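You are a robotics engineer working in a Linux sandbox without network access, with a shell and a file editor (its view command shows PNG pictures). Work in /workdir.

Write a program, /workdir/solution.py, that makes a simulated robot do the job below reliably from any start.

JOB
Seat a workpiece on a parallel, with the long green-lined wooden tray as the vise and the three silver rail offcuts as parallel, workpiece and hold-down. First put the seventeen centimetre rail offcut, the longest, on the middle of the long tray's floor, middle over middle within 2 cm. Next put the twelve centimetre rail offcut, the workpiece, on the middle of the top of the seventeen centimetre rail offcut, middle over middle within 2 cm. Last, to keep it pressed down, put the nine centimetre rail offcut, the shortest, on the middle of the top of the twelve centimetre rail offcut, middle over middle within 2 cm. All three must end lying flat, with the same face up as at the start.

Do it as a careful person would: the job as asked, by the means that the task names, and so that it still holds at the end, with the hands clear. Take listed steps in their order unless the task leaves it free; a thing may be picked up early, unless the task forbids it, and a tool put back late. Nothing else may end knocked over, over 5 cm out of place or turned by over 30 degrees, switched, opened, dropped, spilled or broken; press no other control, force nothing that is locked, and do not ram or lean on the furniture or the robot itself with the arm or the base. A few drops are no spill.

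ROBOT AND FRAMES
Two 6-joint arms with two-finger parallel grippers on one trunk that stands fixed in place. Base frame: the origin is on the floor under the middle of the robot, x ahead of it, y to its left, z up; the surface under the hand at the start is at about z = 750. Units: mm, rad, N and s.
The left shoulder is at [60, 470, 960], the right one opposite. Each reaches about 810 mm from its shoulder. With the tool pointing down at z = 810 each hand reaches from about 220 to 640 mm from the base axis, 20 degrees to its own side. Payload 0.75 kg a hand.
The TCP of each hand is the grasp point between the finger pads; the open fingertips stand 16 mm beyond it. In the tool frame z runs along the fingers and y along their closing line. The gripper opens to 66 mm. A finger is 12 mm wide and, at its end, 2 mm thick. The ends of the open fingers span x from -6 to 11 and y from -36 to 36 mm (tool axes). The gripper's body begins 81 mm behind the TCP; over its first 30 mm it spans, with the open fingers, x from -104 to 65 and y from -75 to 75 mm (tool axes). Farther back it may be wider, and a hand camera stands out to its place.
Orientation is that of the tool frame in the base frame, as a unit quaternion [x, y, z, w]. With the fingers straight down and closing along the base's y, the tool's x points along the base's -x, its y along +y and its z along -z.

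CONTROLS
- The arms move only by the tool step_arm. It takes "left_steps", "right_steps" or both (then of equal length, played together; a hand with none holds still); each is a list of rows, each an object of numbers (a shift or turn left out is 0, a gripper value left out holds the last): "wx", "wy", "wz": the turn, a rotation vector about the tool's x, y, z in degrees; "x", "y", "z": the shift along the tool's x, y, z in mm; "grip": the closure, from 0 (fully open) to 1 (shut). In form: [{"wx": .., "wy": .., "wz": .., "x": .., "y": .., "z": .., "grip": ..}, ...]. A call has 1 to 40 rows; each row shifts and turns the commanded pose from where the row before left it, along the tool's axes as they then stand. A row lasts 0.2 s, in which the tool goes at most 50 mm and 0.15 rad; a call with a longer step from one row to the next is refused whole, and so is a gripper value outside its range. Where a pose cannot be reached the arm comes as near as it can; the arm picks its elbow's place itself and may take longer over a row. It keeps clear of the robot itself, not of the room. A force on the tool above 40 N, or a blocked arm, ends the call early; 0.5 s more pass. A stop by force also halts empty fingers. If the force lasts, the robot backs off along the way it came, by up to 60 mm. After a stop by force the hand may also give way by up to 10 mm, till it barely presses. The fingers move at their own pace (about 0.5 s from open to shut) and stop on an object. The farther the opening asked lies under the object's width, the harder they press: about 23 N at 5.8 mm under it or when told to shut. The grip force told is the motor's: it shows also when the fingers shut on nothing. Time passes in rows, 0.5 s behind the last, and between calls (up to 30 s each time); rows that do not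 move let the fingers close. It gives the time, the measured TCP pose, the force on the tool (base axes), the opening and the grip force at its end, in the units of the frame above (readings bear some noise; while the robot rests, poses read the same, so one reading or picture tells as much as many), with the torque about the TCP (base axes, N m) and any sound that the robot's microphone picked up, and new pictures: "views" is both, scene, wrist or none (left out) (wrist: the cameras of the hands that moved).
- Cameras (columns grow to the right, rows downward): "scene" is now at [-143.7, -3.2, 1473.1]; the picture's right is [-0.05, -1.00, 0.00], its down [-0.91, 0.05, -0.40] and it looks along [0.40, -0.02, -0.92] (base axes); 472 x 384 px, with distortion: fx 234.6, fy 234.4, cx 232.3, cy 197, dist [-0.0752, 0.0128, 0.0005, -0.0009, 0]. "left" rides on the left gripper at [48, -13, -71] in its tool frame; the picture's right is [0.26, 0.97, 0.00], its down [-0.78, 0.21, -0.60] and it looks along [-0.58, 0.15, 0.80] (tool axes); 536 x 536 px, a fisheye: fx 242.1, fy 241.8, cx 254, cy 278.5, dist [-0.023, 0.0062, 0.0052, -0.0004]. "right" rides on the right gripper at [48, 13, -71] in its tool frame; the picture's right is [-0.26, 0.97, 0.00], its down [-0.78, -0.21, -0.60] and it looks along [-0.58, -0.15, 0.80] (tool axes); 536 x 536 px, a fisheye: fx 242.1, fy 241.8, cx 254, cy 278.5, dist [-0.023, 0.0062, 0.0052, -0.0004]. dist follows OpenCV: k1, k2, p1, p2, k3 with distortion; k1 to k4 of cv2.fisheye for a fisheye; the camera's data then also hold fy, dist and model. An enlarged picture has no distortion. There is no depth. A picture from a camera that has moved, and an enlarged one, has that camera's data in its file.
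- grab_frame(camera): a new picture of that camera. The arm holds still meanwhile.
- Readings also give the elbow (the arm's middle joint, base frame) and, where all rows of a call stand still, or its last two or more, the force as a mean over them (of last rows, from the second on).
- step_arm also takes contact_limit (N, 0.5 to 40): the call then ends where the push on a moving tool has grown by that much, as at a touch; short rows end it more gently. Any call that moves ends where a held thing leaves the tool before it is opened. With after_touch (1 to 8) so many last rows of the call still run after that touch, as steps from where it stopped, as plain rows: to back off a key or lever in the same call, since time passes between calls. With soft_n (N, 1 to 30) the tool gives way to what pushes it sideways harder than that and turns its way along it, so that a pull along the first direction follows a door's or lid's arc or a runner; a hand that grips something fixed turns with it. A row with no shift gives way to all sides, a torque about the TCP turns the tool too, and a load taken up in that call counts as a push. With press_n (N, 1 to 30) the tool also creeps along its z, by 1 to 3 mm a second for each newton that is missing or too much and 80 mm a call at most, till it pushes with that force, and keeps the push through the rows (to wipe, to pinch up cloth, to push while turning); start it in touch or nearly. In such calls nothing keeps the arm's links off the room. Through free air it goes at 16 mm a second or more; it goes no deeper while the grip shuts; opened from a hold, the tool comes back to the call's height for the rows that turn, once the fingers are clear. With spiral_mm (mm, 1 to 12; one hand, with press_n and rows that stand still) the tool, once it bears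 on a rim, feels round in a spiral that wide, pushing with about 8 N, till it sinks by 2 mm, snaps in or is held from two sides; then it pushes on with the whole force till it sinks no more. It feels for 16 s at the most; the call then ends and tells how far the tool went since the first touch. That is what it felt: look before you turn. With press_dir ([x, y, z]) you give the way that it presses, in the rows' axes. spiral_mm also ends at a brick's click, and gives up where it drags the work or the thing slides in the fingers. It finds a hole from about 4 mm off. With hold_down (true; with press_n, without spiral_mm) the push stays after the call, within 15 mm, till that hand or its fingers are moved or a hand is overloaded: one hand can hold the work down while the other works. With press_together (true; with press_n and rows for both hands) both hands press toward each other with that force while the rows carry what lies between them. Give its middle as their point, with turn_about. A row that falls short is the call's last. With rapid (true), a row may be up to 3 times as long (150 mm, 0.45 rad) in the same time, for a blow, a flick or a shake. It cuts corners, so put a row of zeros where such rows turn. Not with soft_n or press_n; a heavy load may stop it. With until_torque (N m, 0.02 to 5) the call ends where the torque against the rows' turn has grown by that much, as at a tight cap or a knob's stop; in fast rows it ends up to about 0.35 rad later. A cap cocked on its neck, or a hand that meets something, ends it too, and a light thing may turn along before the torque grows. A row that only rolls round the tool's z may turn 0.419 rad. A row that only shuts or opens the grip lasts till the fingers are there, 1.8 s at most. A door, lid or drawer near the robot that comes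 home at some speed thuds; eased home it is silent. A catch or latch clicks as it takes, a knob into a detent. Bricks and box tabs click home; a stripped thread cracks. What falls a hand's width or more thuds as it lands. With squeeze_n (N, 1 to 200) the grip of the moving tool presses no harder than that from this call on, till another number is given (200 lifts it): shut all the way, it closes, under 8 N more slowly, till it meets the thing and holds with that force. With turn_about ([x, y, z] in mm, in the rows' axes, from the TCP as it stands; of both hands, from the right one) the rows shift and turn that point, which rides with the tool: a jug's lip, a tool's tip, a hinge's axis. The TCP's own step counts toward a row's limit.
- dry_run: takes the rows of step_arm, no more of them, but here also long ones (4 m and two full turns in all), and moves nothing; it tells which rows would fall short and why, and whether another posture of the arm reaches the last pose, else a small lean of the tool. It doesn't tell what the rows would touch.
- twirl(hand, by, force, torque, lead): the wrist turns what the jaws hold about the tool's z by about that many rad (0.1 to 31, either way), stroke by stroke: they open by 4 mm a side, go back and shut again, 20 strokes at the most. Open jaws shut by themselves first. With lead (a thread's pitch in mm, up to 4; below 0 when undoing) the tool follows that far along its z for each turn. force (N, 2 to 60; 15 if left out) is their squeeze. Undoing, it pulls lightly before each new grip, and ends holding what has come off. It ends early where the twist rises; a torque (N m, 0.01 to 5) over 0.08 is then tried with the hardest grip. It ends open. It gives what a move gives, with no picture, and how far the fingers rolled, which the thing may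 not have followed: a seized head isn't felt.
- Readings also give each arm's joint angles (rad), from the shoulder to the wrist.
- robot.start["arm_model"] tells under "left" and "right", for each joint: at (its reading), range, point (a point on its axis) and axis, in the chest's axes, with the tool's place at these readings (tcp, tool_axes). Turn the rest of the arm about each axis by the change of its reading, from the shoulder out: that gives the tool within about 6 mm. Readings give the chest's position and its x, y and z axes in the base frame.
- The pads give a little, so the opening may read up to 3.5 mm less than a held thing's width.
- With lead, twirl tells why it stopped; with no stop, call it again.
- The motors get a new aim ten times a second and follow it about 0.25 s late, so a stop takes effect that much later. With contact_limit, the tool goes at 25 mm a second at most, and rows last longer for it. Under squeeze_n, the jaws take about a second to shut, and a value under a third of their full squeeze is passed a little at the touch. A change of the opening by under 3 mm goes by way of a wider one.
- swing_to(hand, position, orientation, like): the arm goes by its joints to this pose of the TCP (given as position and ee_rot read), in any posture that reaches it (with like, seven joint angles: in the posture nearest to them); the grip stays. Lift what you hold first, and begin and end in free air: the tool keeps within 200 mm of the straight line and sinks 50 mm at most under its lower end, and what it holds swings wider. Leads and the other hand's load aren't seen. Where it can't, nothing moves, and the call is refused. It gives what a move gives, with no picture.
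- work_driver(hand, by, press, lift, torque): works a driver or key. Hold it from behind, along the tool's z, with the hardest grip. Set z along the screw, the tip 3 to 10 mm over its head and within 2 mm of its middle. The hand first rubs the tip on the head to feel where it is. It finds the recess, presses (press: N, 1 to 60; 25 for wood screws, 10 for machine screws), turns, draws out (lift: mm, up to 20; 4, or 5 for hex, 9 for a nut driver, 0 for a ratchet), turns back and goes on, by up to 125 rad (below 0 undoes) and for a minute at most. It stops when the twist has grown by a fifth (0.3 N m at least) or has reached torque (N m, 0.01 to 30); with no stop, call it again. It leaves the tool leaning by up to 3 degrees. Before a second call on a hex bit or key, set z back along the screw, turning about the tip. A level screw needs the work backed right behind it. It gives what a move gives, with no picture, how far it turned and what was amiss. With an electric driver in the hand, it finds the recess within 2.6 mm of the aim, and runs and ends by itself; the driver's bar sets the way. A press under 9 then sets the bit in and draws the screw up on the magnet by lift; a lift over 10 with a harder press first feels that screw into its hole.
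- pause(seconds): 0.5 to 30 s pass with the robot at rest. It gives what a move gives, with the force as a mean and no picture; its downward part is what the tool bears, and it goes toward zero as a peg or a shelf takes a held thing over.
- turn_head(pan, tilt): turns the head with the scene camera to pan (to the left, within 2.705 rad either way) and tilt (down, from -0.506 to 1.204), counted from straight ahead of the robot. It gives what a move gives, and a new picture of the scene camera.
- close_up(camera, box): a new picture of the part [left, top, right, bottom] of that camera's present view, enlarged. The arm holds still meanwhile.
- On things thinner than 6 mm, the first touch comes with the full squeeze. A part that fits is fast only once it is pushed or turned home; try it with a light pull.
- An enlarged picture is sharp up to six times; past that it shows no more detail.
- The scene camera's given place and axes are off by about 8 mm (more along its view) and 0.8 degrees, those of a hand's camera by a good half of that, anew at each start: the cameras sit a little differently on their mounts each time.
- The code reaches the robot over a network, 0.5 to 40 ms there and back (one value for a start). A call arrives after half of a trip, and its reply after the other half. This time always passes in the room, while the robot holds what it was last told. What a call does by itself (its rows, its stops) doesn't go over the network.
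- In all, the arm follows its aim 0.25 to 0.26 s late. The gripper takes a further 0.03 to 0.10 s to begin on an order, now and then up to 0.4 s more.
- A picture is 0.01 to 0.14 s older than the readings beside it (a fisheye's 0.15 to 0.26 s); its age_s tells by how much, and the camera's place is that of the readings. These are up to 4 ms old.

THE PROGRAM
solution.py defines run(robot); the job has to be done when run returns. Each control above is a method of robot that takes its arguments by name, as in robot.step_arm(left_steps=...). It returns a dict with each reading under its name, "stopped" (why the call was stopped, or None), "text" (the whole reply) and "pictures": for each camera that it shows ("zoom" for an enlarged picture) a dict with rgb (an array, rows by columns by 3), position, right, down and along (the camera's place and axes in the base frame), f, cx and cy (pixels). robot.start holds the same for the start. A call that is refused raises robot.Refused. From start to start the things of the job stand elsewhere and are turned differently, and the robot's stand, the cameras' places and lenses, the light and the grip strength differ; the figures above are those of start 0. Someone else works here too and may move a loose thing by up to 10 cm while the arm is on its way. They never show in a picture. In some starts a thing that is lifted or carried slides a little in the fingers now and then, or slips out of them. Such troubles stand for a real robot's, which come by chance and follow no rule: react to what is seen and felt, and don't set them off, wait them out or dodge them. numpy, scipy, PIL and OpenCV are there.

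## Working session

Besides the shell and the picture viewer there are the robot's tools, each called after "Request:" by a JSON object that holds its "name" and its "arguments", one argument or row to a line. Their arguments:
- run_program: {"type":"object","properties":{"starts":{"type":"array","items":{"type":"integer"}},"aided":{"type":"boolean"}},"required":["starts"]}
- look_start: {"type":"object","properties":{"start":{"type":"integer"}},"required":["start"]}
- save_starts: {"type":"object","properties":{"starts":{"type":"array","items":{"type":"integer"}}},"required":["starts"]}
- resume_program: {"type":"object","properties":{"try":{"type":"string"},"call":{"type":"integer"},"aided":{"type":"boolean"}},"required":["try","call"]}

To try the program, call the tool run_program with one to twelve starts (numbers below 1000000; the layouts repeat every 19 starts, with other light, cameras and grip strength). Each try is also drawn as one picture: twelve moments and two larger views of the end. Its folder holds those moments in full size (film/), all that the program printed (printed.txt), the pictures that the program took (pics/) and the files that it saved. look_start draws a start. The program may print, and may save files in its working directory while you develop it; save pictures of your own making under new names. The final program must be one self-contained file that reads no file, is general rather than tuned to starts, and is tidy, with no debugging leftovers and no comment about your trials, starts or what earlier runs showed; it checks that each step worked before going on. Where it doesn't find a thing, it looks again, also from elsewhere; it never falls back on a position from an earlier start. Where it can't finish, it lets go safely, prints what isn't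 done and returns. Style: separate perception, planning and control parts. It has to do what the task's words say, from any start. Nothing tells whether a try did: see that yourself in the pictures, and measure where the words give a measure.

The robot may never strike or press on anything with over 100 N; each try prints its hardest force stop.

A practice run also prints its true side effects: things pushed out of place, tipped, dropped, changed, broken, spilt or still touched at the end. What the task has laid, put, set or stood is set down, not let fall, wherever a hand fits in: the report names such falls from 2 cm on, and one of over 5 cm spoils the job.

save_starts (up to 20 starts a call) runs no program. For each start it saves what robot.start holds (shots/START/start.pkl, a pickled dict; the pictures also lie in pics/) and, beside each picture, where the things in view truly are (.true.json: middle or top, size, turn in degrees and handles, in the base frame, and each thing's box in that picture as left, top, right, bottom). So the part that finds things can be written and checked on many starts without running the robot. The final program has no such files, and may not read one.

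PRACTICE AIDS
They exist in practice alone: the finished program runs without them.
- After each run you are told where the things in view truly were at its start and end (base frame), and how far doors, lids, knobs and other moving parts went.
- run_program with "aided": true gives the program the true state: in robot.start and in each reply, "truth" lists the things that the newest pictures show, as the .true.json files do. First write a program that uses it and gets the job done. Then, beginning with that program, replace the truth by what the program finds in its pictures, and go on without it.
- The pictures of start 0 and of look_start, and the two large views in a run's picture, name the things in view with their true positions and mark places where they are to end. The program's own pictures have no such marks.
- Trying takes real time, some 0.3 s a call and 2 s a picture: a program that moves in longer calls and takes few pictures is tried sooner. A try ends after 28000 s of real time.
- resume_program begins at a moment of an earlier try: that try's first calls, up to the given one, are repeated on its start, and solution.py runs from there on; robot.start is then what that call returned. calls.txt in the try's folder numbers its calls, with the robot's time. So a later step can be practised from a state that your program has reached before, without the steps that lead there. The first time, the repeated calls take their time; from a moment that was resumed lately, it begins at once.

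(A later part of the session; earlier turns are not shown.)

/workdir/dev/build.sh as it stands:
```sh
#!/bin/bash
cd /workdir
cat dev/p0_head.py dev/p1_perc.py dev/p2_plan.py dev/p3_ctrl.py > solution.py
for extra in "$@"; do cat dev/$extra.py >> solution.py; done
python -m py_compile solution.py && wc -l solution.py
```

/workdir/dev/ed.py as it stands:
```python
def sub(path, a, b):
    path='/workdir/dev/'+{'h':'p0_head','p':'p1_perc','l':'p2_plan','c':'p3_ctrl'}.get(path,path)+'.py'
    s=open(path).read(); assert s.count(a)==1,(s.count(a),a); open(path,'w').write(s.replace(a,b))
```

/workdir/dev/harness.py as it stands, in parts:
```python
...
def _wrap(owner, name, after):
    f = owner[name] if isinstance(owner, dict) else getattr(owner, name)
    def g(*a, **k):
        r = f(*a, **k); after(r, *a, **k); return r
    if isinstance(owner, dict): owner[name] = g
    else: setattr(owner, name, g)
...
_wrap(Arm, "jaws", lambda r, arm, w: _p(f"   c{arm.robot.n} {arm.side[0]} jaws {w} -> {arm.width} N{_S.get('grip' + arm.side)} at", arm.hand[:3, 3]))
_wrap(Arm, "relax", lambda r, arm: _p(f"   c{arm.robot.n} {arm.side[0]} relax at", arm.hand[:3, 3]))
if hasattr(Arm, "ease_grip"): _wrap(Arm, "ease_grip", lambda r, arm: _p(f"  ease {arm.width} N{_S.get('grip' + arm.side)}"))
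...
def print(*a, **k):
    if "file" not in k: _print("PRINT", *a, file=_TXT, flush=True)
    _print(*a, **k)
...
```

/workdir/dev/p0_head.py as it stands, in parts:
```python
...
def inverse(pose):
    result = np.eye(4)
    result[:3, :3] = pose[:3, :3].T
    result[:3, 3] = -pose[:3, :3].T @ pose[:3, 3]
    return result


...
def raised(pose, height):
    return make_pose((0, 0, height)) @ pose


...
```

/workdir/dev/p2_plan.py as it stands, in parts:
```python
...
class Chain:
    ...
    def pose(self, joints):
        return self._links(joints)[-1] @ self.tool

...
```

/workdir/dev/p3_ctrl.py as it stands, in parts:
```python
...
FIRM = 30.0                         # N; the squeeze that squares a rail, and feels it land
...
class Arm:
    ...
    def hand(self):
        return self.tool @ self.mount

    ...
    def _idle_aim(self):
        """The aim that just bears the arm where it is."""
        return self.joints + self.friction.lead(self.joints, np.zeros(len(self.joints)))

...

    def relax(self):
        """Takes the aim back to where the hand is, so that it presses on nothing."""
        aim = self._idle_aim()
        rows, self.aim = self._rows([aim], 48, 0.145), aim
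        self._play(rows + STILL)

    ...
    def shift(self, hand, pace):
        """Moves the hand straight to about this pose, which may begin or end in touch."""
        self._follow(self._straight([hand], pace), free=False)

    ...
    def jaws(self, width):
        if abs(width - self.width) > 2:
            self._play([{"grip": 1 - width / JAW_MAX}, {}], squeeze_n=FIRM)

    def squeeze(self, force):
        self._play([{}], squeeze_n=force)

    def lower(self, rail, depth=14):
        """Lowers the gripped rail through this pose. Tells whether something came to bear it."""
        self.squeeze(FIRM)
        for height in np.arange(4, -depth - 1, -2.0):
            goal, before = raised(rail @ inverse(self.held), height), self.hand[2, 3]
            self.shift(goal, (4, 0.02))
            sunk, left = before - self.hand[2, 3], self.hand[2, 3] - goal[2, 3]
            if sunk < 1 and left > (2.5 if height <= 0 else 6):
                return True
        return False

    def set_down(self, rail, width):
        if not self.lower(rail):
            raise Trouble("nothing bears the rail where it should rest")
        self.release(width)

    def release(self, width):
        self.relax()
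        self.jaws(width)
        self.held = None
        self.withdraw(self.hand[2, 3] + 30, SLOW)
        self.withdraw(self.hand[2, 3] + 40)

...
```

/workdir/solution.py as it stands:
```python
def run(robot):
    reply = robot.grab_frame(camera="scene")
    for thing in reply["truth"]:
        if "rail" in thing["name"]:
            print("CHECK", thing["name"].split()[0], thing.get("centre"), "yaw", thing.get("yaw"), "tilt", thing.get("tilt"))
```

Request:
{"name": "resume_program", "arguments": {
  "try": "045_start104",
  "call": 230,
  "aided": true
}}

```text
start 104: the program ran to its end; ended at 363 s after 1 calls; force stops 0; side effects: none; picture: runs/047_start104/film.png
truly, at the start (base frame, mm): seventeen centimetre rail offcut middle [229.0, -77.0, 763.0], turned 0.0 degrees; capture tray top [444.0, -42.0, 755.0], turned -1.0 degrees; twelve centimetre rail offcut middle [426.0, -291.0, 763.0], turned -90.0 degrees; nine centimetre rail offcut middle [321.0, 144.0, 763.0], turned -90.0 degrees; eraser middle [515.0, -235.0, 756.0], turned -15.0 degrees; clock minutes button middle [521.0, -309.0, 771.0], slid to -0.0 (shut 0.0, open 3.0); capture tray middle [444.0, -42.0, 758.0], turned -1.0 degrees; clock start button middle [521.0, -348.0, 771.0], slid to -0.0 (shut 0.0, open 3.0); clock rocker middle [569.0, -370.0, 813.0], turned to -6.0 degrees (shut -6.0, open 6.0); score card middle [560.0, -140.0, 750.0], turned -86.0 degrees; chess clock middle [563.0, -370.0, 779.0], turned -90.0 degrees; battery lid middle [610.0, -370.0, 778.0], turned to -0.0 degrees (shut 0.0, open 88.0); pencil middle [635.0, -140.0, 754.0], turned -96.0 degrees; sponge middle [550.0, 165.0, 766.0]; rubber stamp middle [670.0, -10.0, 789.0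], turned -80.0 degrees; black queen middle [725.0, -220.0, 788.0], turned -90.0 degrees
truly, at the end (base frame, mm): seventeen centimetre rail offcut middle [446.0, -41.0, 768.0], turned -1.0 degrees; capture tray top [444.0, -42.0, 755.0], turned -1.0 degrees; twelve centimetre rail offcut middle [447.0, -41.0, 793.0], turned -1.0 degrees; nine centimetre rail offcut middle [448.0, -40.0, 818.0], turned 0.0 degrees; weighing tray middle [430.0, 320.0, 758.0], turned -90.0 degrees; clock reset button middle [521.0, -387.0, 771.0], slid to -0.0 (shut 0.0, open 3.0); clock rocker middle [569.0, -370.0, 813.0], turned to -6.0 degrees (shut -6.0, open 6.0); chess clock middle [563.0, -370.0, 779.0], turned -90.0 degrees; eraser middle [515.0, -235.0, 756.0], turned -15.0 degrees; kitchen scale tare button middle [564.0, 265.0, 769.0], slid to -0.0 (shut 0.0, open 2.0); battery lid middle [610.0, -370.0, 778.0], turned to -0.0 degrees (shut 0.0, open 88.0); sponge middle [550.0, 165.0, 766.0]; kitchen scale middle [650.0, 320.0, 759.0], turned -90.0 degrees
truly, parts that move: clock minutes button slides from 0 (shut) to 3 (open) mm: -0 at the start, -0 to -0 on the way, -0 at the end; clock start button slides from 0 (shut) to 3 (open) mm: -0 at the start, -0 to -0 on the way, -0 at the end; clock rocker turns from -6 (shut) to 6 (open) degrees: -6 at the start, -6 to -6 on the way, -6 at the end; battery lid turns from 0 (shut) to 88 (open) degrees: -0 at the start, -0 to -0 on the way, -0 at the end; kitchen scale tare button slides from 0 (shut) to 2 (open) mm: -0 at the start, -0 to -0 on the way, -0 at the end; ink pad lid turns from 0 (shut) to 130 (open) degrees: -0 at the start, -0 to -0 on the way, -0 at the end; clock reset button slides from 0 (shut) to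 3 (open) mm: -0 at the start, -0 to -0 on the way, -0 at the end
CHECK seventeen [446.0, -41.0, 768.0] yaw -1.0 tilt 0
CHECK twelve [447.0, -41.0, 793.0] yaw -1.0 tilt 0
CHECK nine [448.0, -40.0, 818.0] yaw 0.0 tilt 0
```

Request:
{"name": "resume_program", "arguments": {
  "try": "045_start109",
  "call": 160,
  "aided": true
}}

```text
start 109: the program ran to its end; ended at 253 s after 1 calls; force stops 0; side effects: none; picture: runs/048_start109/film.png
truly, at the start (base frame, mm): seventeen centimetre rail offcut middle [254.0, -118.0, 763.0], turned 0.0 degrees; capture tray top [400.0, 37.0, 755.0], turned 176.0 degrees; twelve centimetre rail offcut middle [412.0, -351.0, 763.0], turned -90.0 degrees; nine centimetre rail offcut middle [308.0, 205.0, 763.0], turned -90.0 degrees; capture tray middle [400.0, 37.0, 758.0], turned 176.0 degrees; clock rocker middle [569.0, -320.0, 813.0], turned to -6.0 degrees (shut -6.0, open 6.0); clock start button middle [521.0, -298.0, 771.0], slid to -0.0 (shut 0.0, open 3.0); clock minutes button middle [521.0, -259.0, 771.0], slid to -0.0 (shut 0.0, open 3.0); clock reset button middle [521.0, -337.0, 771.0], slid to -0.0 (shut 0.0, open 3.0); clock power switch middle [521.0, -385.0, 772.0], slid to 14.0 (shut 0.0, open 14.0); chess clock middle [563.0, -320.0, 779.0], turned -90.0 degrees; eraser middle [515.0, -185.0, 756.0], turned -15.0 degrees; sponge middle [550.0, 215.0, 766.0]; battery lid middle [610.0, -320.0, 778.0], turned to -0.0 degrees (shut 0.0, open 88.0); battery lid catch middle [616.0, -358.0, 781.0], slid to 0.0 (shut 0.0, open 9.0); score card middle [560.0, -90.0, 750.0], turned -86.0 degrees
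truly, at the end (base frame, mm): seventeen centimetre rail offcut middle [403.0, 38.0, 768.0], turned -4.0 degrees; capture tray top [400.0, 37.0, 755.0], turned 176.0 degrees; twelve centimetre rail offcut middle [405.0, 37.0, 793.0], turned 175.0 degrees; nine centimetre rail offcut middle [404.0, 39.0, 818.0], turned 175.0 degrees; weighing tray middle [430.0, 370.0, 758.0], turned -90.0 degrees; clock reset button middle [521.0, -337.0, 771.0], slid to -0.0 (shut 0.0, open 3.0); clock rocker middle [569.0, -320.0, 813.0], turned to -6.0 degrees (shut -6.0, open 6.0); chess clock middle [563.0, -320.0, 779.0], turned -90.0 degrees; kitchen scale tare button middle [564.0, 315.0, 769.0], slid to -0.0 (shut 0.0, open 2.0); battery lid middle [610.0, -320.0, 778.0], turned to -0.0 degrees (shut 0.0, open 88.0); eraser middle [515.0, -185.0, 756.0], turned -15.0 degrees; sponge middle [550.0, 215.0, 766.0]; kitchen scale middle [650.0, 370.0, 759.0], turned -90.0 degrees
truly, parts that move: clock rocker turns from -6 (shut) to 6 (open) degrees: -6 at the start, -6 to -6 on the way, -6 at the end; clock start button slides from 0 (shut) to 3 (open) mm: -0 at the start, -0 to -0 on the way, -0 at the end; clock minutes button slides from 0 (shut) to 3 (open) mm: -0 at the start, -0 to -0 on the way, -0 at the end; clock reset button slides from 0 (shut) to 3 (open) mm: -0 at the start, -0 to -0 on the way, -0 at the end; clock power switch slides from 0 (shut) to 14 (open) mm: 14 at the start, 14 to 14 on the way, 14 at the end; battery lid turns from 0 (shut) to 88 (open) degrees: -0 at the start, -0 to -0 on the way, -0 at the end; battery lid catch slides from 0 (shut) to 9 (open) mm: 0 at the start, 0 to 0 on the way, 0 at the end; ink pad lid turns from 0 (shut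) to 130 (open) degrees: -0 at the start, -0 to -0 on the way, -0 at the end
CHECK seventeen [403.0, 38.0, 768.0] yaw -4.0 tilt 0
CHECK twelve [405.0, 37.0, 793.0] yaw 175.0 tilt 0
CHECK nine [404.0, 39.0, 818.0] yaw 175.0 tilt 0
```

```bash
cd /workdir; cp dev/final_v11.py solution.py; md5sum solution.py; ls runs/045_start104/pics | grep -v json | tr '\n' ' '; echo; awk '$2>195 && $2<300' runs/045_start104/calls.txt | tr '\n' ';' | cut -c1-2500; cat dev/mont.py | head -20
```

```text
4220913510ac793722a714733f1bdbc8  solution.py
000_left.png 000_right.png 000_scene.png 008_scene.png 009_zoom.png 010_zoom.png 011_zoom.png 014_right.png 016_right.png 019_right.png 021_right.png 027_right.png 032_right.png 038_right.png 044_right.png 047_right.png 053_right.png 068_right.png 072_right.png 078_right.png 081_right.png 086_right.png 093_right.png 096_right.png 099_right.png 104_right.png 117_right.png 123_left.png 125_left.png 130_left.png 133_left.png 136_left.png 141_left.png 147_left.png 149_left.png 153_left.png 162_left.png 168_right.png 170_right.png 173_scene.png 174_zoom.png 175_zoom.png 176_zoom.png 180_right.png 186_right.png 190_right.png 197_right.png 199_right.png 201_right.png 219_right.png 221_right.png 225_right.png 230_right.png 232_right.png 236_right.png 242_right.png 244_right.png 248_right.png 253_right.png 262_right.png 
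123 196.0 s step_arm;124 196.7 s step_arm;125 199.2 s step_arm;126 200.8 s step_arm;127 201.5 s step_arm;128 202.9 s step_arm;129 204.6 s step_arm;130 206.0 s step_arm;131 207.3 s step_arm;132 209.3 s step_arm;133 211.4 s step_arm;134 213.1 s step_arm;135 213.9 s step_arm;136 217.8 s step_arm;137 218.5 s swing_to;138 219.6 s step_arm;139 223.2 s step_arm;140 223.9 s step_arm;141 227.6 s step_arm;142 228.3 s step_arm;143 233.8 s step_arm;144 234.6 s swing_to;145 235.6 s turn_head;146 235.7 s close_up;147 235.7 s close_up;148 235.7 s close_up;149 238.4 s dry_run;150 241.9 s step_arm;151 243.6 s step_arm;152 244.4 s step_arm;153 245.3 s dry_run;154 246.8 s step_arm;155 248.2 s step_arm;156 249.5 s step_arm;157 250.2 s step_arm;158 252.8 s step_arm;159 254.3 s step_arm;160 255.7 s step_arm;161 256.4 s step_arm;162 258.4 s step_arm;163 260.2 s step_arm;164 261.4 s step_arm;165 262.8 s step_arm;166 264.1 s step_arm;167 264.8 s step_arm;168 267.5 s step_arm;169 268.2 s step_arm;170 269.9 s step_arm;171 270.6 s step_arm;172 272.3 s step_arm;173 275.3 s step_arm;174 276.6 s step_arm;175 277.8 s step_arm;176 279.4 s step_arm;177 280.7 s step_arm;178 282.0 s step_arm;179 283.4 s step_arm;180 284.7 s step_arm;181 286.0 s step_arm;182 287.2 s step_arm;183 289.1 s step_arm;184 290.8 s step_arm;185 292.4 s step_arm;186 295.1 s step_arm;187 295.9 s step_arm;188 298.2 s step_arm;189 298.9 s step_arm;
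import sys,cv2,numpy as np
def mont(ims,cols,out,scale=1,labels=None):
    ims=[cv2.resize(i,None,fx=scale,fy=scale,interpolation=cv2.INTER_AREA if scale<1 else cv2.INTER_CUBIC) if scale!=1 else i.copy() for i in ims]
    H=max(i.shape[0] for i in ims);W=max(i.shape[1] for i in ims)
    rows=(len(ims)+cols-1)//cols
    o=np.zeros((rows*H,cols*W,3),np.uint8)
    for j,im in enumerate(ims):
        if labels: cv2.putText(im,str(labels[j]),(3,14),0,0.45,(0,255,255),1)
        o[(j//cols)*H:(j//cols)*H+im.shape[0],(j%cols)*W:(j%cols)*W+im.shape[1]]=im
    cv2.imwrite(out,o)
if __name__=='__main__':
    mont([cv2.imread(f) for f in sys.argv[4:]],int(sys.argv[2]),sys.argv[1],float(sys.argv[3]),[f.split('/')[-1][:-4] for f in sys.argv[4:]])
```

```bash
cd /workdir/runs/045_start104/pics; python /workdir/dev/mont.py /workdir/dev/m0.png 3 0.9 149_left.png 153_left.png 162_left.png 168_right.png 170_right.png 180_right.png
```

```text
(no output)
```

View /workdir/dev/m0.png

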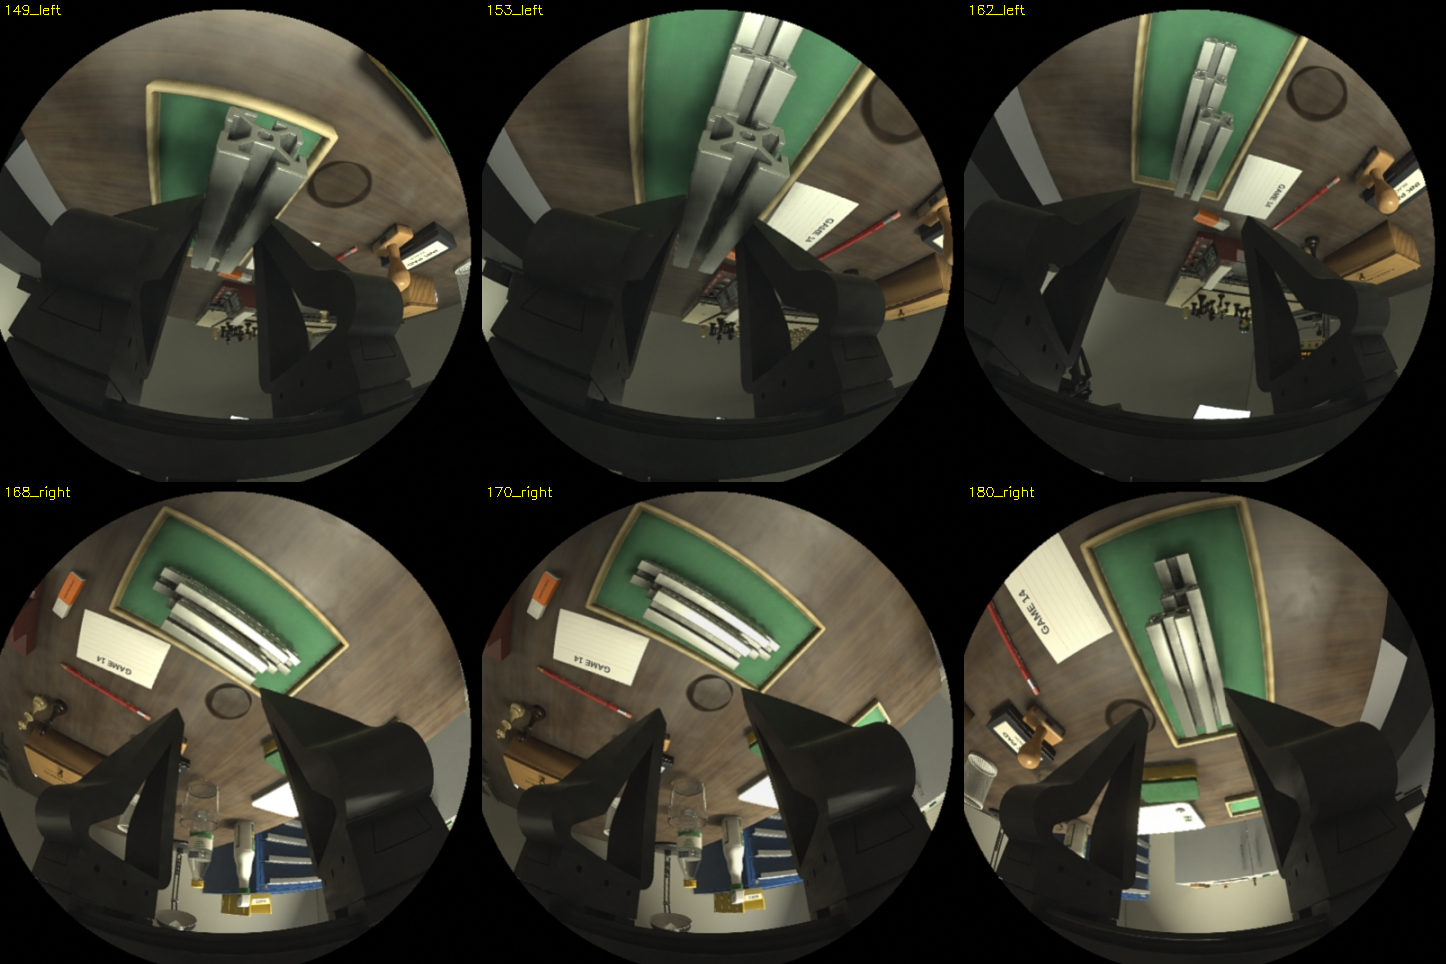

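```bash
cd /workdir; tail -n 22 runs/044_start76/trace.txt | cut -c1-150 | head -14; cat > solution.py <<'EOF'
def run(robot):
    s = robot.start
    print("READ", s["left_position"], s["left_ee_rot"], s["left_width"], s["left_wrist_force"], s["left_joint angles"])
    reply = robot.grab_frame(camera="left")
    for thing in reply["truth"]:
        if "rail" in thing["name"]:
            print("CHECK", thing["name"].split()[0], thing.get("centre"), "yaw", thing.get("yaw"), "tilt", thing.get("tilt"))
EOF
```

```text
   c111 t189 l at [379.3 -46.4 841.6] err [ 2.1 -2.6  3.2] dq [  1   2 -12  -4  -2   9] fr [-24  22 -13   9] w25.1 el0.91 F20 
   c112 t191 l at [376.2 -43.  834.7] err [-1.   0.8 -3.8] dq [ 0  4  4  2 -2 -5] fr [-24  22 -15   8] w25.1 el0.92 F8 
   c113 t192 l at [377.6 -43.5 841.4] err [0.4 0.3 2.9] dq [ 1 -5 -1 -6  4  5] fr [-22  21 -15   8] w25.1 el0.92 F11 
  #29 trackH 90 [377.8 -43.7 832.1] h-86.9 p-0.0 d [0. 0. 0.] si1.00/0.5 sl0.95/1.0 fr1.00/0.6 ba1.00/1.0 true [375.0, -48.0, 834.0] 5.0 TILT1
     held [2.5 0.2 9.7] h0.3 p-14.8
  #29 tray [375.4 -47.5 755. ] h92.1 p0.0 tilt [ 0.4 -0.2] rise -0.5 si1.00/0.44 en0.00/0.00 true [373.0, -53.0, 758.0] 3.0
  #29 stub 120 missing False d [ 0.7  0.3 -0.1] si1.00/0.1 sl1.00/0.1 fr0.00/0.0 ba1.00/1.0 len 13
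   c116 t196 l at [376.2 -44.  831. ] err [-1.6 -0.2 -0.5] dq [ 2 -3  7  0 -4 -2] fr [-22  21 -15   8] w24.6 el0.93 F9 feel
   c117 t197 l at [377.7 -45.  829.5] err [-0.1 -1.2  0. ] dq [  1   6 -12   0   8   1] fr [-22  21 -15   8] w24.6 el0.91 F22 feel
   c118 t199 l at [378.4 -44.1 827.1] err [ 0.6 -0.3 -0.4] dq [ 1  2 -2 -6 -1  8] fr [-22  21 -15   8] w24.6 el0.93 F19 feel
   c119 t200 l at [377.6 -44.5 827.5] err [-0.2 -0.7  2. ] dq [ 0 -1 -5  1  5  5] fr [-22  21 -15   8] w24.6 el0.92 F21 feel
   c120 t202 l at [378.  -45.4 825.8] err [ 0.2 -1.6  2.3] dq [ 1 -2 -3  0 -2  8] fr [-22  21 -15   8] w24.6 el0.93 F13 feel
   c121 t203 l at [378.5 -45.9 825.7] err [ 0.7 -2.1  4.2] dq [ 1 -5 -3  1 -3  7] fr [-22  21 -15   8] w24.6 el0.93 F19 feel
   c122 l relax at [378.5 -46.  826.1]
```

Request:
{"name": "resume_program", "arguments": {
  "try": "045_start104",
  "call": 127,
  "aided": true
}}

```text
start 104: the program ran to its end; ended at 202 s after 1 calls; force stops 0; side effects: rail offcut is still touched; rail offcut does not stay where it was left; picture: runs/049_start104/film.png
truly, at the start (base frame, mm): seventeen centimetre rail offcut middle [229.0, -77.0, 763.0], turned 0.0 degrees; capture tray top [444.0, -42.0, 755.0], turned -1.0 degrees; twelve centimetre rail offcut middle [426.0, -291.0, 763.0], turned -90.0 degrees; nine centimetre rail offcut middle [321.0, 144.0, 763.0], turned -90.0 degrees; eraser middle [515.0, -235.0, 756.0], turned -15.0 degrees; clock minutes button middle [521.0, -309.0, 771.0], slid to -0.0 (shut 0.0, open 3.0); capture tray middle [444.0, -42.0, 758.0], turned -1.0 degrees; clock start button middle [521.0, -348.0, 771.0], slid to -0.0 (shut 0.0, open 3.0); clock rocker middle [569.0, -370.0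, 813.0], turned to -6.0 degrees (shut -6.0, open 6.0); score card middle [560.0, -140.0, 750.0], turned -86.0 degrees; chess clock middle [563.0, -370.0, 779.0], turned -90.0 degrees; battery lid middle [610.0, -370.0, 778.0], turned to -0.0 degrees (shut 0.0, open 88.0); pencil middle [635.0, -140.0, 754.0], turned -96.0 degrees; sponge middle [550.0, 165.0, 766.0]; rubber stamp middle [670.0, -10.0, 789.0], turned -80.0 degrees; black queen middle [725.0, -220.0, 788.0], turned -90.0 degrees
truly, at the end (base frame, mm): seventeen centimetre rail offcut middle [446.0, -41.0, 768.0], turned -1.0 degrees; capture tray top [444.0, -42.0, 755.0], turned -1.0 degrees; twelve centimetre rail offcut middle [447.0, -41.0, 793.0], turned -1.0 degrees; nine centimetre rail offcut middle [446.0, -43.0, 832.0], turned -1.0 degrees; capture tray middle [444.0, -42.0, 758.0], turned -1.0 degrees; score card middle [560.0, -140.0, 750.0], turned -86.0 degrees; eraser middle [515.0, -235.0, 756.0], turned -15.0 degrees; pencil middle [635.0, -140.0, 754.0], turned -96.0 degrees; rubber stamp middle [670.0, -10.0, 789.0], turned -80.0 degrees; sponge middle [550.0, 165.0, 766.0]; ink pad lid middle [739.0, -5.0, 769.0], turned to -0.0 degrees (shut 0.0, open 130.0); ink pad middle [739.0, -5.0, 757.0], turned -90.0 degrees; black queen middle [725.0, -220.0, 788.0], turned -90.0 degrees; clock rocker middle [569.0, -370.0, 813.0], turned to -6.0 degrees (shut -6.0, open 6.0); chess clock middle [563.0, -370.0, 779.0], turned -90.0 degrees; battery lid middle [610.0, -370.0, 778.0], turned to -0.0 degrees (shut 0.0, open 88.0)
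truly, parts that move: clock minutes button slides from 0 (shut) to 3 (open) mm: -0 at the start, -0 to -0 on the way, -0 at the end; clock start button slides from 0 (shut) to 3 (open) mm: -0 at the start, -0 to -0 on the way, -0 at the end; clock rocker turns from -6 (shut) to 6 (open) degrees: -6 at the start, -6 to -6 on the way, -6 at the end; battery lid turns from 0 (shut) to 88 (open) degrees: -0 at the start, -0 to -0 on the way, -0 at the end; kitchen scale tare button slides from 0 (shut) to 2 (open) mm: -0 at the start, -0 to -0 on the way, -0 at the end; ink pad lid turns from 0 (shut) to 130 (open) degrees: -0 at the start, -0 to -0 on the way, -0 at the end
READ [448.0, -39.5, 839.3] [0.691, 0.681, -0.184, 0.162] 25.1 [-5.1, 4.5, 3.8] [0.81, 0.965, 0.0, 0.829, 0.419, 1.04, -0.934]
CHECK seventeen [446.0, -41.0, 768.0] yaw -1.0 tilt 0
CHECK twelve [447.0, -41.0, 793.0] yaw -1.0 tilt 0
CHECK nine [446.0, -43.0, 832.0] yaw -1.0 tilt 1
```

Request:
{"name": "resume_program", "arguments": {
  "try": "045_start104",
  "call": 130,
  "aided": true
}}

```text
start 104: the program ran to its end; ended at 206 s after 1 calls; force stops 0; side effects: rail offcut is still touched; picture: runs/050_start104/film.png
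truly, at the start (base frame, mm): seventeen centimetre rail offcut middle [229.0, -77.0, 763.0], turned 0.0 degrees; capture tray top [444.0, -42.0, 755.0], turned -1.0 degrees; twelve centimetre rail offcut middle [426.0, -291.0, 763.0], turned -90.0 degrees; nine centimetre rail offcut middle [321.0, 144.0, 763.0], turned -90.0 degrees; eraser middle [515.0, -235.0, 756.0], turned -15.0 degrees; clock minutes button middle [521.0, -309.0, 771.0], slid to -0.0 (shut 0.0, open 3.0); capture tray middle [444.0, -42.0, 758.0], turned -1.0 degrees; clock start button middle [521.0, -348.0, 771.0], slid to -0.0 (shut 0.0, open 3.0); clock rocker middle [569.0, -370.0, 813.0], turned to -6.0 degrees (shut -6.0, open 6.0); score card middle [560.0, -140.0, 750.0], turned -86.0 degrees; chess clock middle [563.0, -370.0, 779.0], turned -90.0 degrees; battery lid middle [610.0, -370.0, 778.0], turned to -0.0 degrees (shut 0.0, open 88.0); pencil middle [635.0, -140.0, 754.0], turned -96.0 degrees; sponge middle [550.0, 165.0, 766.0]; rubber stamp middle [670.0, -10.0, 789.0], turned -80.0 degrees; black queen middle [725.0, -220.0, 788.0], turned -90.0 degrees
truly, at the end (base frame, mm): seventeen centimetre rail offcut middle [446.0, -41.0, 768.0], turned -1.0 degrees; capture tray top [444.0, -42.0, 755.0], turned -1.0 degrees; twelve centimetre rail offcut middle [447.0, -41.0, 793.0], turned -1.0 degrees; nine centimetre rail offcut middle [448.0, -44.0, 827.0], turned -1.0 degrees; capture tray middle [444.0, -42.0, 758.0], turned -1.0 degrees; score card middle [560.0, -140.0, 750.0], turned -86.0 degrees; eraser middle [515.0, -235.0, 756.0], turned -15.0 degrees; pencil middle [635.0, -140.0, 754.0], turned -96.0 degrees; rubber stamp middle [670.0, -10.0, 789.0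], turned -80.0 degrees; sponge middle [550.0, 165.0, 766.0]; clock minutes button middle [521.0, -309.0, 771.0], slid to -0.0 (shut 0.0, open 3.0); ink pad lid middle [739.0, -5.0, 769.0], turned to -0.0 degrees (shut 0.0, open 130.0); ink pad middle [739.0, -5.0, 757.0], turned -90.0 degrees; black queen middle [725.0, -220.0, 788.0], turned -90.0 degrees; clock rocker middle [569.0, -370.0, 813.0], turned to -6.0 degrees (shut -6.0, open 6.0); chess clock middle [563.0, -370.0, 779.0], turned -90.0 degrees
truly, parts that move: clock minutes button slides from 0 (shut) to 3 (open) mm: -0 at the start, -0 to -0 on the way, -0 at the end; clock start button slides from 0 (shut) to 3 (open) mm: -0 at the start, -0 to -0 on the way, -0 at the end; clock rocker turns from -6 (shut) to 6 (open) degrees: -6 at the start, -6 to -6 on the way, -6 at the end; battery lid turns from 0 (shut) to 88 (open) degrees: -0 at the start, -0 to -0 on the way, -0 at the end; ink pad lid turns from 0 (shut) to 130 (open) degrees: -0 at the start, -0 to -0 on the way, -0 at the end
READ [450.2, -39.9, 834.4] [0.692, 0.678, -0.186, 0.164] 24.5 [-8.1, 7.5, -5.9] [0.806, 0.977, 0.0, 0.824, 0.429, 1.031, -0.949]
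CHECK seventeen [446.0, -41.0, 768.0] yaw -1.0 tilt 0
CHECK twelve [447.0, -41.0, 793.0] yaw -1.0 tilt 0
CHECK nine [448.0, -44.0, 827.0] yaw -1.0 tilt 1
```

Request:
{"name": "resume_program", "arguments": {
  "try": "045_start104",
  "call": 132,
  "aided": true
}}

```text
start 104: the program ran to its end; ended at 209 s after 1 calls; force stops 0; side effects: none; picture: runs/051_start104/film.png
truly, at the start (base frame, mm): seventeen centimetre rail offcut middle [229.0, -77.0, 763.0], turned 0.0 degrees; capture tray top [444.0, -42.0, 755.0], turned -1.0 degrees; twelve centimetre rail offcut middle [426.0, -291.0, 763.0], turned -90.0 degrees; nine centimetre rail offcut middle [321.0, 144.0, 763.0], turned -90.0 degrees; eraser middle [515.0, -235.0, 756.0], turned -15.0 degrees; clock minutes button middle [521.0, -309.0, 771.0], slid to -0.0 (shut 0.0, open 3.0); capture tray middle [444.0, -42.0, 758.0], turned -1.0 degrees; clock start button middle [521.0, -348.0, 771.0], slid to -0.0 (shut 0.0, open 3.0); clock rocker middle [569.0, -370.0, 813.0], turned to -6.0 degrees (shut -6.0, open 6.0); score card middle [560.0, -140.0, 750.0], turned -86.0 degrees; chess clock middle [563.0, -370.0, 779.0], turned -90.0 degrees; battery lid middle [610.0, -370.0, 778.0], turned to -0.0 degrees (shut 0.0, open 88.0); pencil middle [635.0, -140.0, 754.0], turned -96.0 degrees; sponge middle [550.0, 165.0, 766.0]; rubber stamp middle [670.0, -10.0, 789.0], turned -80.0 degrees; black queen middle [725.0, -220.0, 788.0], turned -90.0 degrees
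truly, at the end (base frame, mm): seventeen centimetre rail offcut middle [446.0, -41.0, 768.0], turned -1.0 degrees; capture tray top [444.0, -42.0, 755.0], turned -1.0 degrees; twelve centimetre rail offcut middle [447.0, -41.0, 793.0], turned -1.0 degrees; nine centimetre rail offcut middle [454.0, -47.0, 818.0], turned -3.0 degrees; capture tray middle [444.0, -42.0, 758.0], turned -1.0 degrees; score card middle [560.0, -140.0, 750.0], turned -86.0 degrees; eraser middle [515.0, -235.0, 756.0], turned -15.0 degrees; pencil middle [635.0, -140.0, 754.0], turned -96.0 degrees; rubber stamp middle [670.0, -10.0, 789.0], turned -80.0 degrees; sponge middle [550.0, 165.0, 766.0]; clock minutes button middle [521.0, -309.0, 771.0], slid to -0.0 (shut 0.0, open 3.0); ink pad lid middle [739.0, -5.0, 769.0], turned to -0.0 degrees (shut 0.0, open 130.0); ink pad middle [739.0, -5.0, 757.0], turned -90.0 degrees; black queen middle [725.0, -220.0, 788.0], turned -90.0 degrees; clock rocker middle [569.0, -370.0, 813.0], turned to -6.0 degrees (shut -6.0, open 6.0); chess clock middle [563.0, -370.0, 779.0], turned -90.0 degrees
truly, parts that move: clock minutes button slides from 0 (shut) to 3 (open) mm: -0 at the start, -0 to -0 on the way, -0 at the end; clock start button slides from 0 (shut) to 3 (open) mm: -0 at the start, -0 to -0 on the way, -0 at the end; clock rocker turns from -6 (shut) to 6 (open) degrees: -6 at the start, -6 to -6 on the way, -6 at the end; battery lid turns from 0 (shut) to 88 (open) degrees: -0 at the start, -0 to -0 on the way, -0 at the end; ink pad lid turns from 0 (shut) to 130 (open) degrees: -0 at the start, -0 to -0 on the way, -0 at the end
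READ [452.4, -41.6, 840.0] [0.692, 0.677, -0.186, 0.168] 54.5 [-6.4, 5.3, -0.1] [0.806, 0.977, 0.0, 0.806, 0.424, 1.04, -0.946]
CHECK seventeen [446.0, -41.0, 768.0] yaw -1.0 tilt 0
CHECK twelve [447.0, -41.0, 793.0] yaw -1.0 tilt 0
CHECK nine [454.0, -47.0, 818.0] yaw -3.0 tilt 0
```

```bash
cd /workdir; cp dev/final_v11.py solution.py; cat > dev/touch.py <<'EOF'
import re,glob,sys,numpy as np
Z={'170':767.5,'120':792.5,'90':817.5}
def nums(s): return np.array([float(x) for x in s.replace(',',' ').split()])
R=[]
for f in sorted(sum((glob.glob(f'/workdir/runs/{r}_*/trace.txt') for r in sys.argv[1:]),[])):
    L=open(f).read().split('\n')
    for i,l in enumerate(L):
        if ' relax at' not in l or i+1>=len(L) or 'jaws 54' not in L[i+1]: continue
        j=i-1; steps=[]
        while 'feel' in L[j]: steps.append(L[j]); j-=1
        steps=steps[::-1]
        k=j
        while 'trackH' not in L[k]: k-=1
        m=re.search(r'trackH (\d+) \[(.*?)\].*true \[(.*?)\]',L[k])
        if not m: continue
        n,est,tru=m.group(1),nums(m.group(2)),nums(m.group(3))
        h=k
        while not re.match(r'   c\d+ t',L[h]): h-=1
        at=lambda s: nums(re.search(r'at \[(.*?)\]',s).group(1))
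        err=lambda s: nums(re.search(r'err \[(.*?)\]',s).group(1))
        # hand heights are given with 'rise'; the tray fit after the hover may change it
        rs=[float(x) for x in re.findall(r'rise (\S+)','\n'.join(L[:i]))]
        dr=rs[-1]-rs[-2]
        z0=at(L[h])[2]+dr
        gaps=[tru[2]+at(s)[2]-z0-Z[n] for s in steps]
        el=float(re.search(r'el(\S+)',steps[-1]).group(1))
        after=next((x for x in L[i:] if 'trackS' in x),'')
        t2=re.search(r'true \[(.*?)\]',after); t2=nums(t2.group(1)) if t2 else tru*np.nan
        R.append(dict(run=f.split('/')[3],n=n,el=el,gaps=gaps,left=[err(s)[2] for s in steps],relax=at(l)-at(steps[-1]),jaws=at(L[i+1])-at(l),drift=at(steps[-1])[:2]-at(L[h])[:2],moved=(t2-tru)[:2],F=[int(re.search(r'F(\d+)',s).group(1)) for s in steps]))
if __name__=='__main__':
    np.set_printoptions(precision=1,suppress=True,linewidth=200)
    g=np.array([r['gaps'][-1] for r in R]); print(len(R),'gap at touch pct',np.percentile(g,[0,10,50,90,97,100]))
    g2=np.array([r['gaps'][-1]+r['relax'][2] for r in R]); print('after relax',np.percentile(g2,[0,10,50,90,97,100]))
    print('last left',np.percentile([r['left'][-1] for r in R],[0,10,50,90,100]),'steps',np.bincount([len(r['gaps']) for r in R]))
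    print('drift',np.percentile([np.hypot(*r['drift']) for r in R],[50,90,100]),'moved',np.nanpercentile([np.hypot(*r['moved']) for r in R],[50,90,100]))
    for r in sorted(R,key=lambda r:-(r['gaps'][-1]+r['relax'][2]))[:14]:
        print(r['run'],r['n'],r['el'],'gaps',np.array(r['gaps']),'left',np.array(r['left']),'relax',r['relax'],'moved',r['moved'])
EOF
python dev/touch.py 024 033 043 044
```

```text
144 gap at touch pct [-2.  -0.2  0.7  2.5  4.1  6.3]
after relax [-2.   0.1  1.1  3.4  5.4  8.5]
last left [2.5 2.6 3.4 4.4 5.6] steps [ 0  0  0 13 23 93 15]
drift [1.9 3.2 5.4] moved [2.2 3.6 7.8]
043_start62 120 0.95 gaps [3.7 2.7 1.4 1.3 1.4] left [-1.9 -0.9 -0.2  1.7  3.8] relax [1.9 2.9 7.1] moved [5. 6.]
043_start68 90 0.78 gaps [5.8 5.6 5.3] left [0.3 2.1 3.8] relax [ 0.2 -0.6  2.5] moved [1. 0.]
043_start67 170 0.91 gaps [3.8 5.7 6.3] left [-0.9  3.   5.6] relax [ 0.8 -0.7  0.9] moved [ 4. -1.]
044_start76 170 1.31 gaps [7.9 4.5 4.4] left [2.3 0.9 2.8] relax [1.6 2.  2.6] moved [2. 3.]
033_start13 120 1.02 gaps [8.4 3.1 5.2] left [ 2.7 -0.6  3.6] relax [0.1 0.1 0.6] moved [0. 1.]
043_start70 170 1.06 gaps [5.7 5.2 4.9] left [-0.1  1.4  3.1] relax [ 0.2 -0.4 -0.4] moved [-3.  1.]
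033_start24 90 0.93 gaps [4.7 2.9 1.2 0.5 0.2] left [-0.2  0.   0.3  1.6  3.4] relax [ 1.1 -0.8  4. ] moved [ 3. -2.]
044_start74 90 0.98 gaps [6.5 2.5 2.5 1.8 1.3] left [ 0.3 -1.7  0.3  1.6  3. ] relax [ 0.5 -0.8  2.8] moved [ 3. -4.]
033_start47 90 0.76 gaps [5.5 3.6 3.5 3.3] left [-0.5 -0.4  1.4  3.2] relax [0.3 0.  0.5] moved [ 2. -2.]
044_start75 90 0.81 gaps [4.5 3.3 3.2 0.5 0.4] left [-0.5  0.3  2.2  1.5  3.4] relax [ 0.  -0.4  3.3] moved [ 2. -5.]
033_start15 90 1.03 gaps [4.4 2.1 2.3 2.6] left [-1.2 -1.5  0.7  3. ] relax [ 0.  -0.5  1. ] moved [ 0. -3.]
033_start23 90 0.83 gaps [9.3 2.6 2.6 2.7] left [ 3.2 -1.5  0.5  2.6] relax [-0.8 -1.   0.9] moved [-2. -4.]
024_start26 90 0.88 gaps [6.5 2.3 2.1 2.1 2.1] left [-0.2 -2.4 -0.6  1.4  3.4] relax [ 0.8 -0.3  1.4] moved [3. 0.]
033_start13 170 1.07 gaps [5.5 3.4 3.5] left [0.9 0.8 2.9] relax [-0.4  0.   0. ] moved [ 0. -1.]
```

```bash
cd /workdir; python - <<'EOF'
import re,glob,numpy as np
np.set_printoptions(precision=1,suppress=True,linewidth=200)
nums=lambda s: np.array([float(x) for x in s.replace(',',' ').split()])
at=lambda s: nums(re.search(r'at \[(.*?)\]',s).group(1))
G=[];S=[]
for f in sorted(sum((glob.glob(f'runs/{r}_*/trace.txt') for r in ('024','033','043','044')),[])):
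    L=open(f).read().split('\n')
    for i,l in enumerate(L):
        if ' relax at' in l and 'feel' in L[i-1]:
            d=at(l)-at(L[i-1]); (S if 'jaws' in L[i+1] else G).append((np.linalg.norm(d),d,f.split('/')[1],L[i-1][-75:]))
for name,X in (('grip',G),('set',S)):
    print(name,len(X),np.percentile([x[0] for x in X],[50,75,90,97,100]))
    for x in sorted(X,key=lambda x:-x[0])[:5]: print('  ',x[1],x[2],x[3])
EOF
grep -n "not around" -B8 runs/044_start74/trace.txt | cut -c1-150; python - <<'EOF'
import sys; sys.path.insert(0,'/workdir/dev')
L=open('/workdir/runs/043_start62/trace.txt').read().split('\n')
i=[k for k,l in enumerate(L) if ' relax at' in l and 'jaws 54' in L[k+1]][1]
print('\n'.join(l[:140] for l in L[i-14:i+2] if l.startswith('   c')))
EOF
```

```text
grip 205 [0.5 0.8 1.4 2.4 5.1]
   [ 4.9 -1.3  0.4] 043_start69 .3] dq [  2   4  -8   0   6 -22] fr [-24  21 -11   6] w39.7 el0.92 F29 feel
   [2.  1.3 3.8] 044_start76 1.1 -1.6] dq [ 1  5 -4 -3  7  0] fr [-26  23 -12   8] w40.0 el0.85 F13 feel
   [0.7 1.1 3.7] 043_start69 .1] dq [ -1   4  -5 -13   7   9] fr [-22  20 -11   6] w39.7 el0.94 F26 feel
   [1.  2.7 1. ] 033_start24  1.3 -0.9] dq [ 3  4 -2  3 -1 -3] fr [-25  21 -12  10] w39.5 el2.31 F6 feel
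   [1.4 0.9 2.3] 044_start79  0.2 0.6] dq [ 0 -1 -1 -1  0  1] fr [-26  19  -6   3] w39.6 el0.90 F25 feel
set 169 [0.4 0.8 1.4 2.6 7.9]
   [1.9 2.9 7.1] 043_start62 6 3.  3.8] dq [ 2 -3 -7  0 -1  3] fr [-18  19 -24  11] w24.6 el0.95 F4 feel
   [ 1.1 -0.8  4. ] 033_start24 0.9  3.4] dq [-1 -4 -3  1  1  1] fr [-25  19  -9   9] w24.5 el0.93 F15 feel
   [1.6 2.  2.6] 044_start76  1.6 2.8] dq [-1 -2 -6  7  4 -3] fr [-30  20  -9   8] w24.7 el1.31 F19 feel
   [ 0.  -0.4  3.3] 044_start75 2.1  3.4] dq [ 0 -3 -3  7 -4  6] fr [-28  22  -7   6] w24.5 el0.81 F19 feel
   [ 0.5 -0.8  2.8] 044_start74 1.5  3. ] dq [ 0 -3 -5  0 -1  0] fr [-26  18  -6   9] w24.5 el0.98 F10 feel
115-   c101 t153 l at [428.4 242.  795. ] err [-0.6  0.3 -1.8] dq [ 0  4  0  1 -1 -1] fr [-24  25 -13  15] w40.1 el1.81 F12 
116-  #25 find [90] 90 [428.3 241.8 761.2] h177.4 p-0.5 true [423.0, 239.0, 763.0] -90.0
117-   c103 t156 l at [427.1 243.1 775.4] err [-2.8  1.4 -4.4] dq [ 0 10 -1  3  7  0] fr [-27  23 -13  15] w40.1 el1.81 F8 
118-   c104 t157 l at [431.8 243.7 780.9] err [1.9 2.  1. ] dq [-8 -3  2  4 -4 -8] fr [-26  23 -13  15] w40.1 el1.81 F15 
119-   c105 t158 l at [431.7 243.8 781.7] err [1.8 2.  1.8] dq [-6 -6  4 -2 -5 -2] fr [-26  23 -13  15] w40.1 el1.82 F17 
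120-   c106 t160 l at [436.4 238.5 773.6] err [ 5.7 -3.1  3.6] dq [ -1  -1 -14  -1  -2  -4] fr [-26  23 -13  15] w40.1 el1.80 F14 feel
121-   c107 l relax at [437.8 237.7 775.2]
122-  #26 find [90] 90 [428.6 242.3 761. ] h-2.9 p0.8 true [423.0, 239.0, 763.0] -90.0
123:PRINT Setback: the fingers are not around the rail's middle.
   c70 t106 r at [382.2  -2.8 820.8] err [ 0.5 -1.4 -1.8] dq [-3  2  2  2  0 -6] fr [-15  20 -25  11] w24.8 el0.91 F28 
   c71 t107 r at [380.6  -2.9 808.8] err [-1.1 -1.5 -2.8] dq [ 0  8 -6  1 12  2] fr [-18  20 -23  12] w24.8 el0.92 F6 
   c72 t109 r at [380.8  -1.7 811. ] err [-0.9 -0.3 -0.6] dq [ 2 -1  3 -2  0 -1] fr [-18  19 -24  11] w24.8 el0.93 F32 
   c75 t112 r at [382.5  -2.6 802.3] err [ 1.1 -0.9 -1.9] dq [-3  5 -3  0  1  4] fr [-18  19 -24  11] w24.6 el0.95 F10 feel
   c76 t114 r at [382.   -1.5 801.3] err [ 0.6  0.1 -0.9] dq [-1  2 -1  2 -2 -1] fr [-18  19 -24  11] w24.6 el0.95 F5 feel
   c77 t115 r at [382.   -1.6 800. ] err [ 0.6  0.  -0.2] dq [-2  5 -8  2  7 -1] fr [-18  19 -24  11] w24.6 el0.95 F27 feel
   c78 t116 r at [382.   -1.4 799.9] err [0.6 0.3 1.7] dq [-1  1 -8 -1  8  1] fr [-18  19 -24  11] w24.6 el0.95 F22 feel
   c79 t118 r at [382.    1.3 800. ] err [0.6 3.  3.8] dq [ 2 -3 -7  0 -1  3] fr [-18  19 -24  11] w24.6 el0.95 F4 feel
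   c80 r relax at [383.9   4.2 807.1]
   c81 r jaws 54.0 -> 53.7 N0.0 at [384.    4.4 807. ]
```

```bash
cd /workdir/dev && PYTHONPATH=. python - <<'EOF'
from ed import sub
sub('c','''    def relax(self):
        """Takes the aim back to where the hand is, so that it presses on nothing."""
        aim = self._idle_aim()
''','''    def relax(self, lead=None):
        """Takes the aim back to the idle one, or to this lead, so that nothing is pressed."""
        aim = self._idle_aim() if lead is None else self.joints + lead
''')
sub('c','''        """Lowers the gripped rail through this pose. Tells whether something came to bear it."""
        self.squeeze(FIRM)
        for height in np.arange(4, -depth - 1, -2.0):
            goal, before = raised(rail @ inverse(self.held), height), self.hand[2, 3]
            self.shift(goal, (4, 0.02))
            sunk, left = before - self.hand[2, 3], self.hand[2, 3] - goal[2, 3]
            if sunk < 1 and left > (2.5 if height <= 0 else 6):
                return True
        return False
''','''        """Lowers the gripped rail through this pose. Tells whether something came to bear it.

        A joint that sticks feels like a touch; so an early touch must stand a harder push.
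        """
        self.squeeze(FIRM)
        free_lead = self.aim - self.joints
        for height in np.arange(4, -depth - 1, -2.0):
            goal, before = raised(rail @ inverse(self.held), height), self.hand[2, 3]
            self.shift(goal, (4, 0.02))
            sunk, left = before - self.hand[2, 3], self.hand[2, 3] - goal[2, 3]
            if sunk > 1:
                free_lead = self.aim - self.joints
            elif left > 2.5 + 2 * np.clip(height + left, 0, 4):
                self.relax(free_lead)
                return True
        return False
''')
sub('c','''    def release(self, width):
        self.relax()
        self.jaws(width)
''','''    def release(self, width):
        self.jaws(width)
''')
sub('harness','_wrap(Arm, "relax", lambda r, arm:','_wrap(Arm, "relax", lambda r, arm, lead=None:')
EOF
./build.sh harness; awk 'length>100' p?_*.py; grep -n "release(" p3_ctrl.py
```

```text
1627 solution.py
278:        self.release(width)
280:    def release(self, width):
308:            self.release(APPROACH_WIDTH)
623:            arm.release(APPROACH_WIDTH)
```

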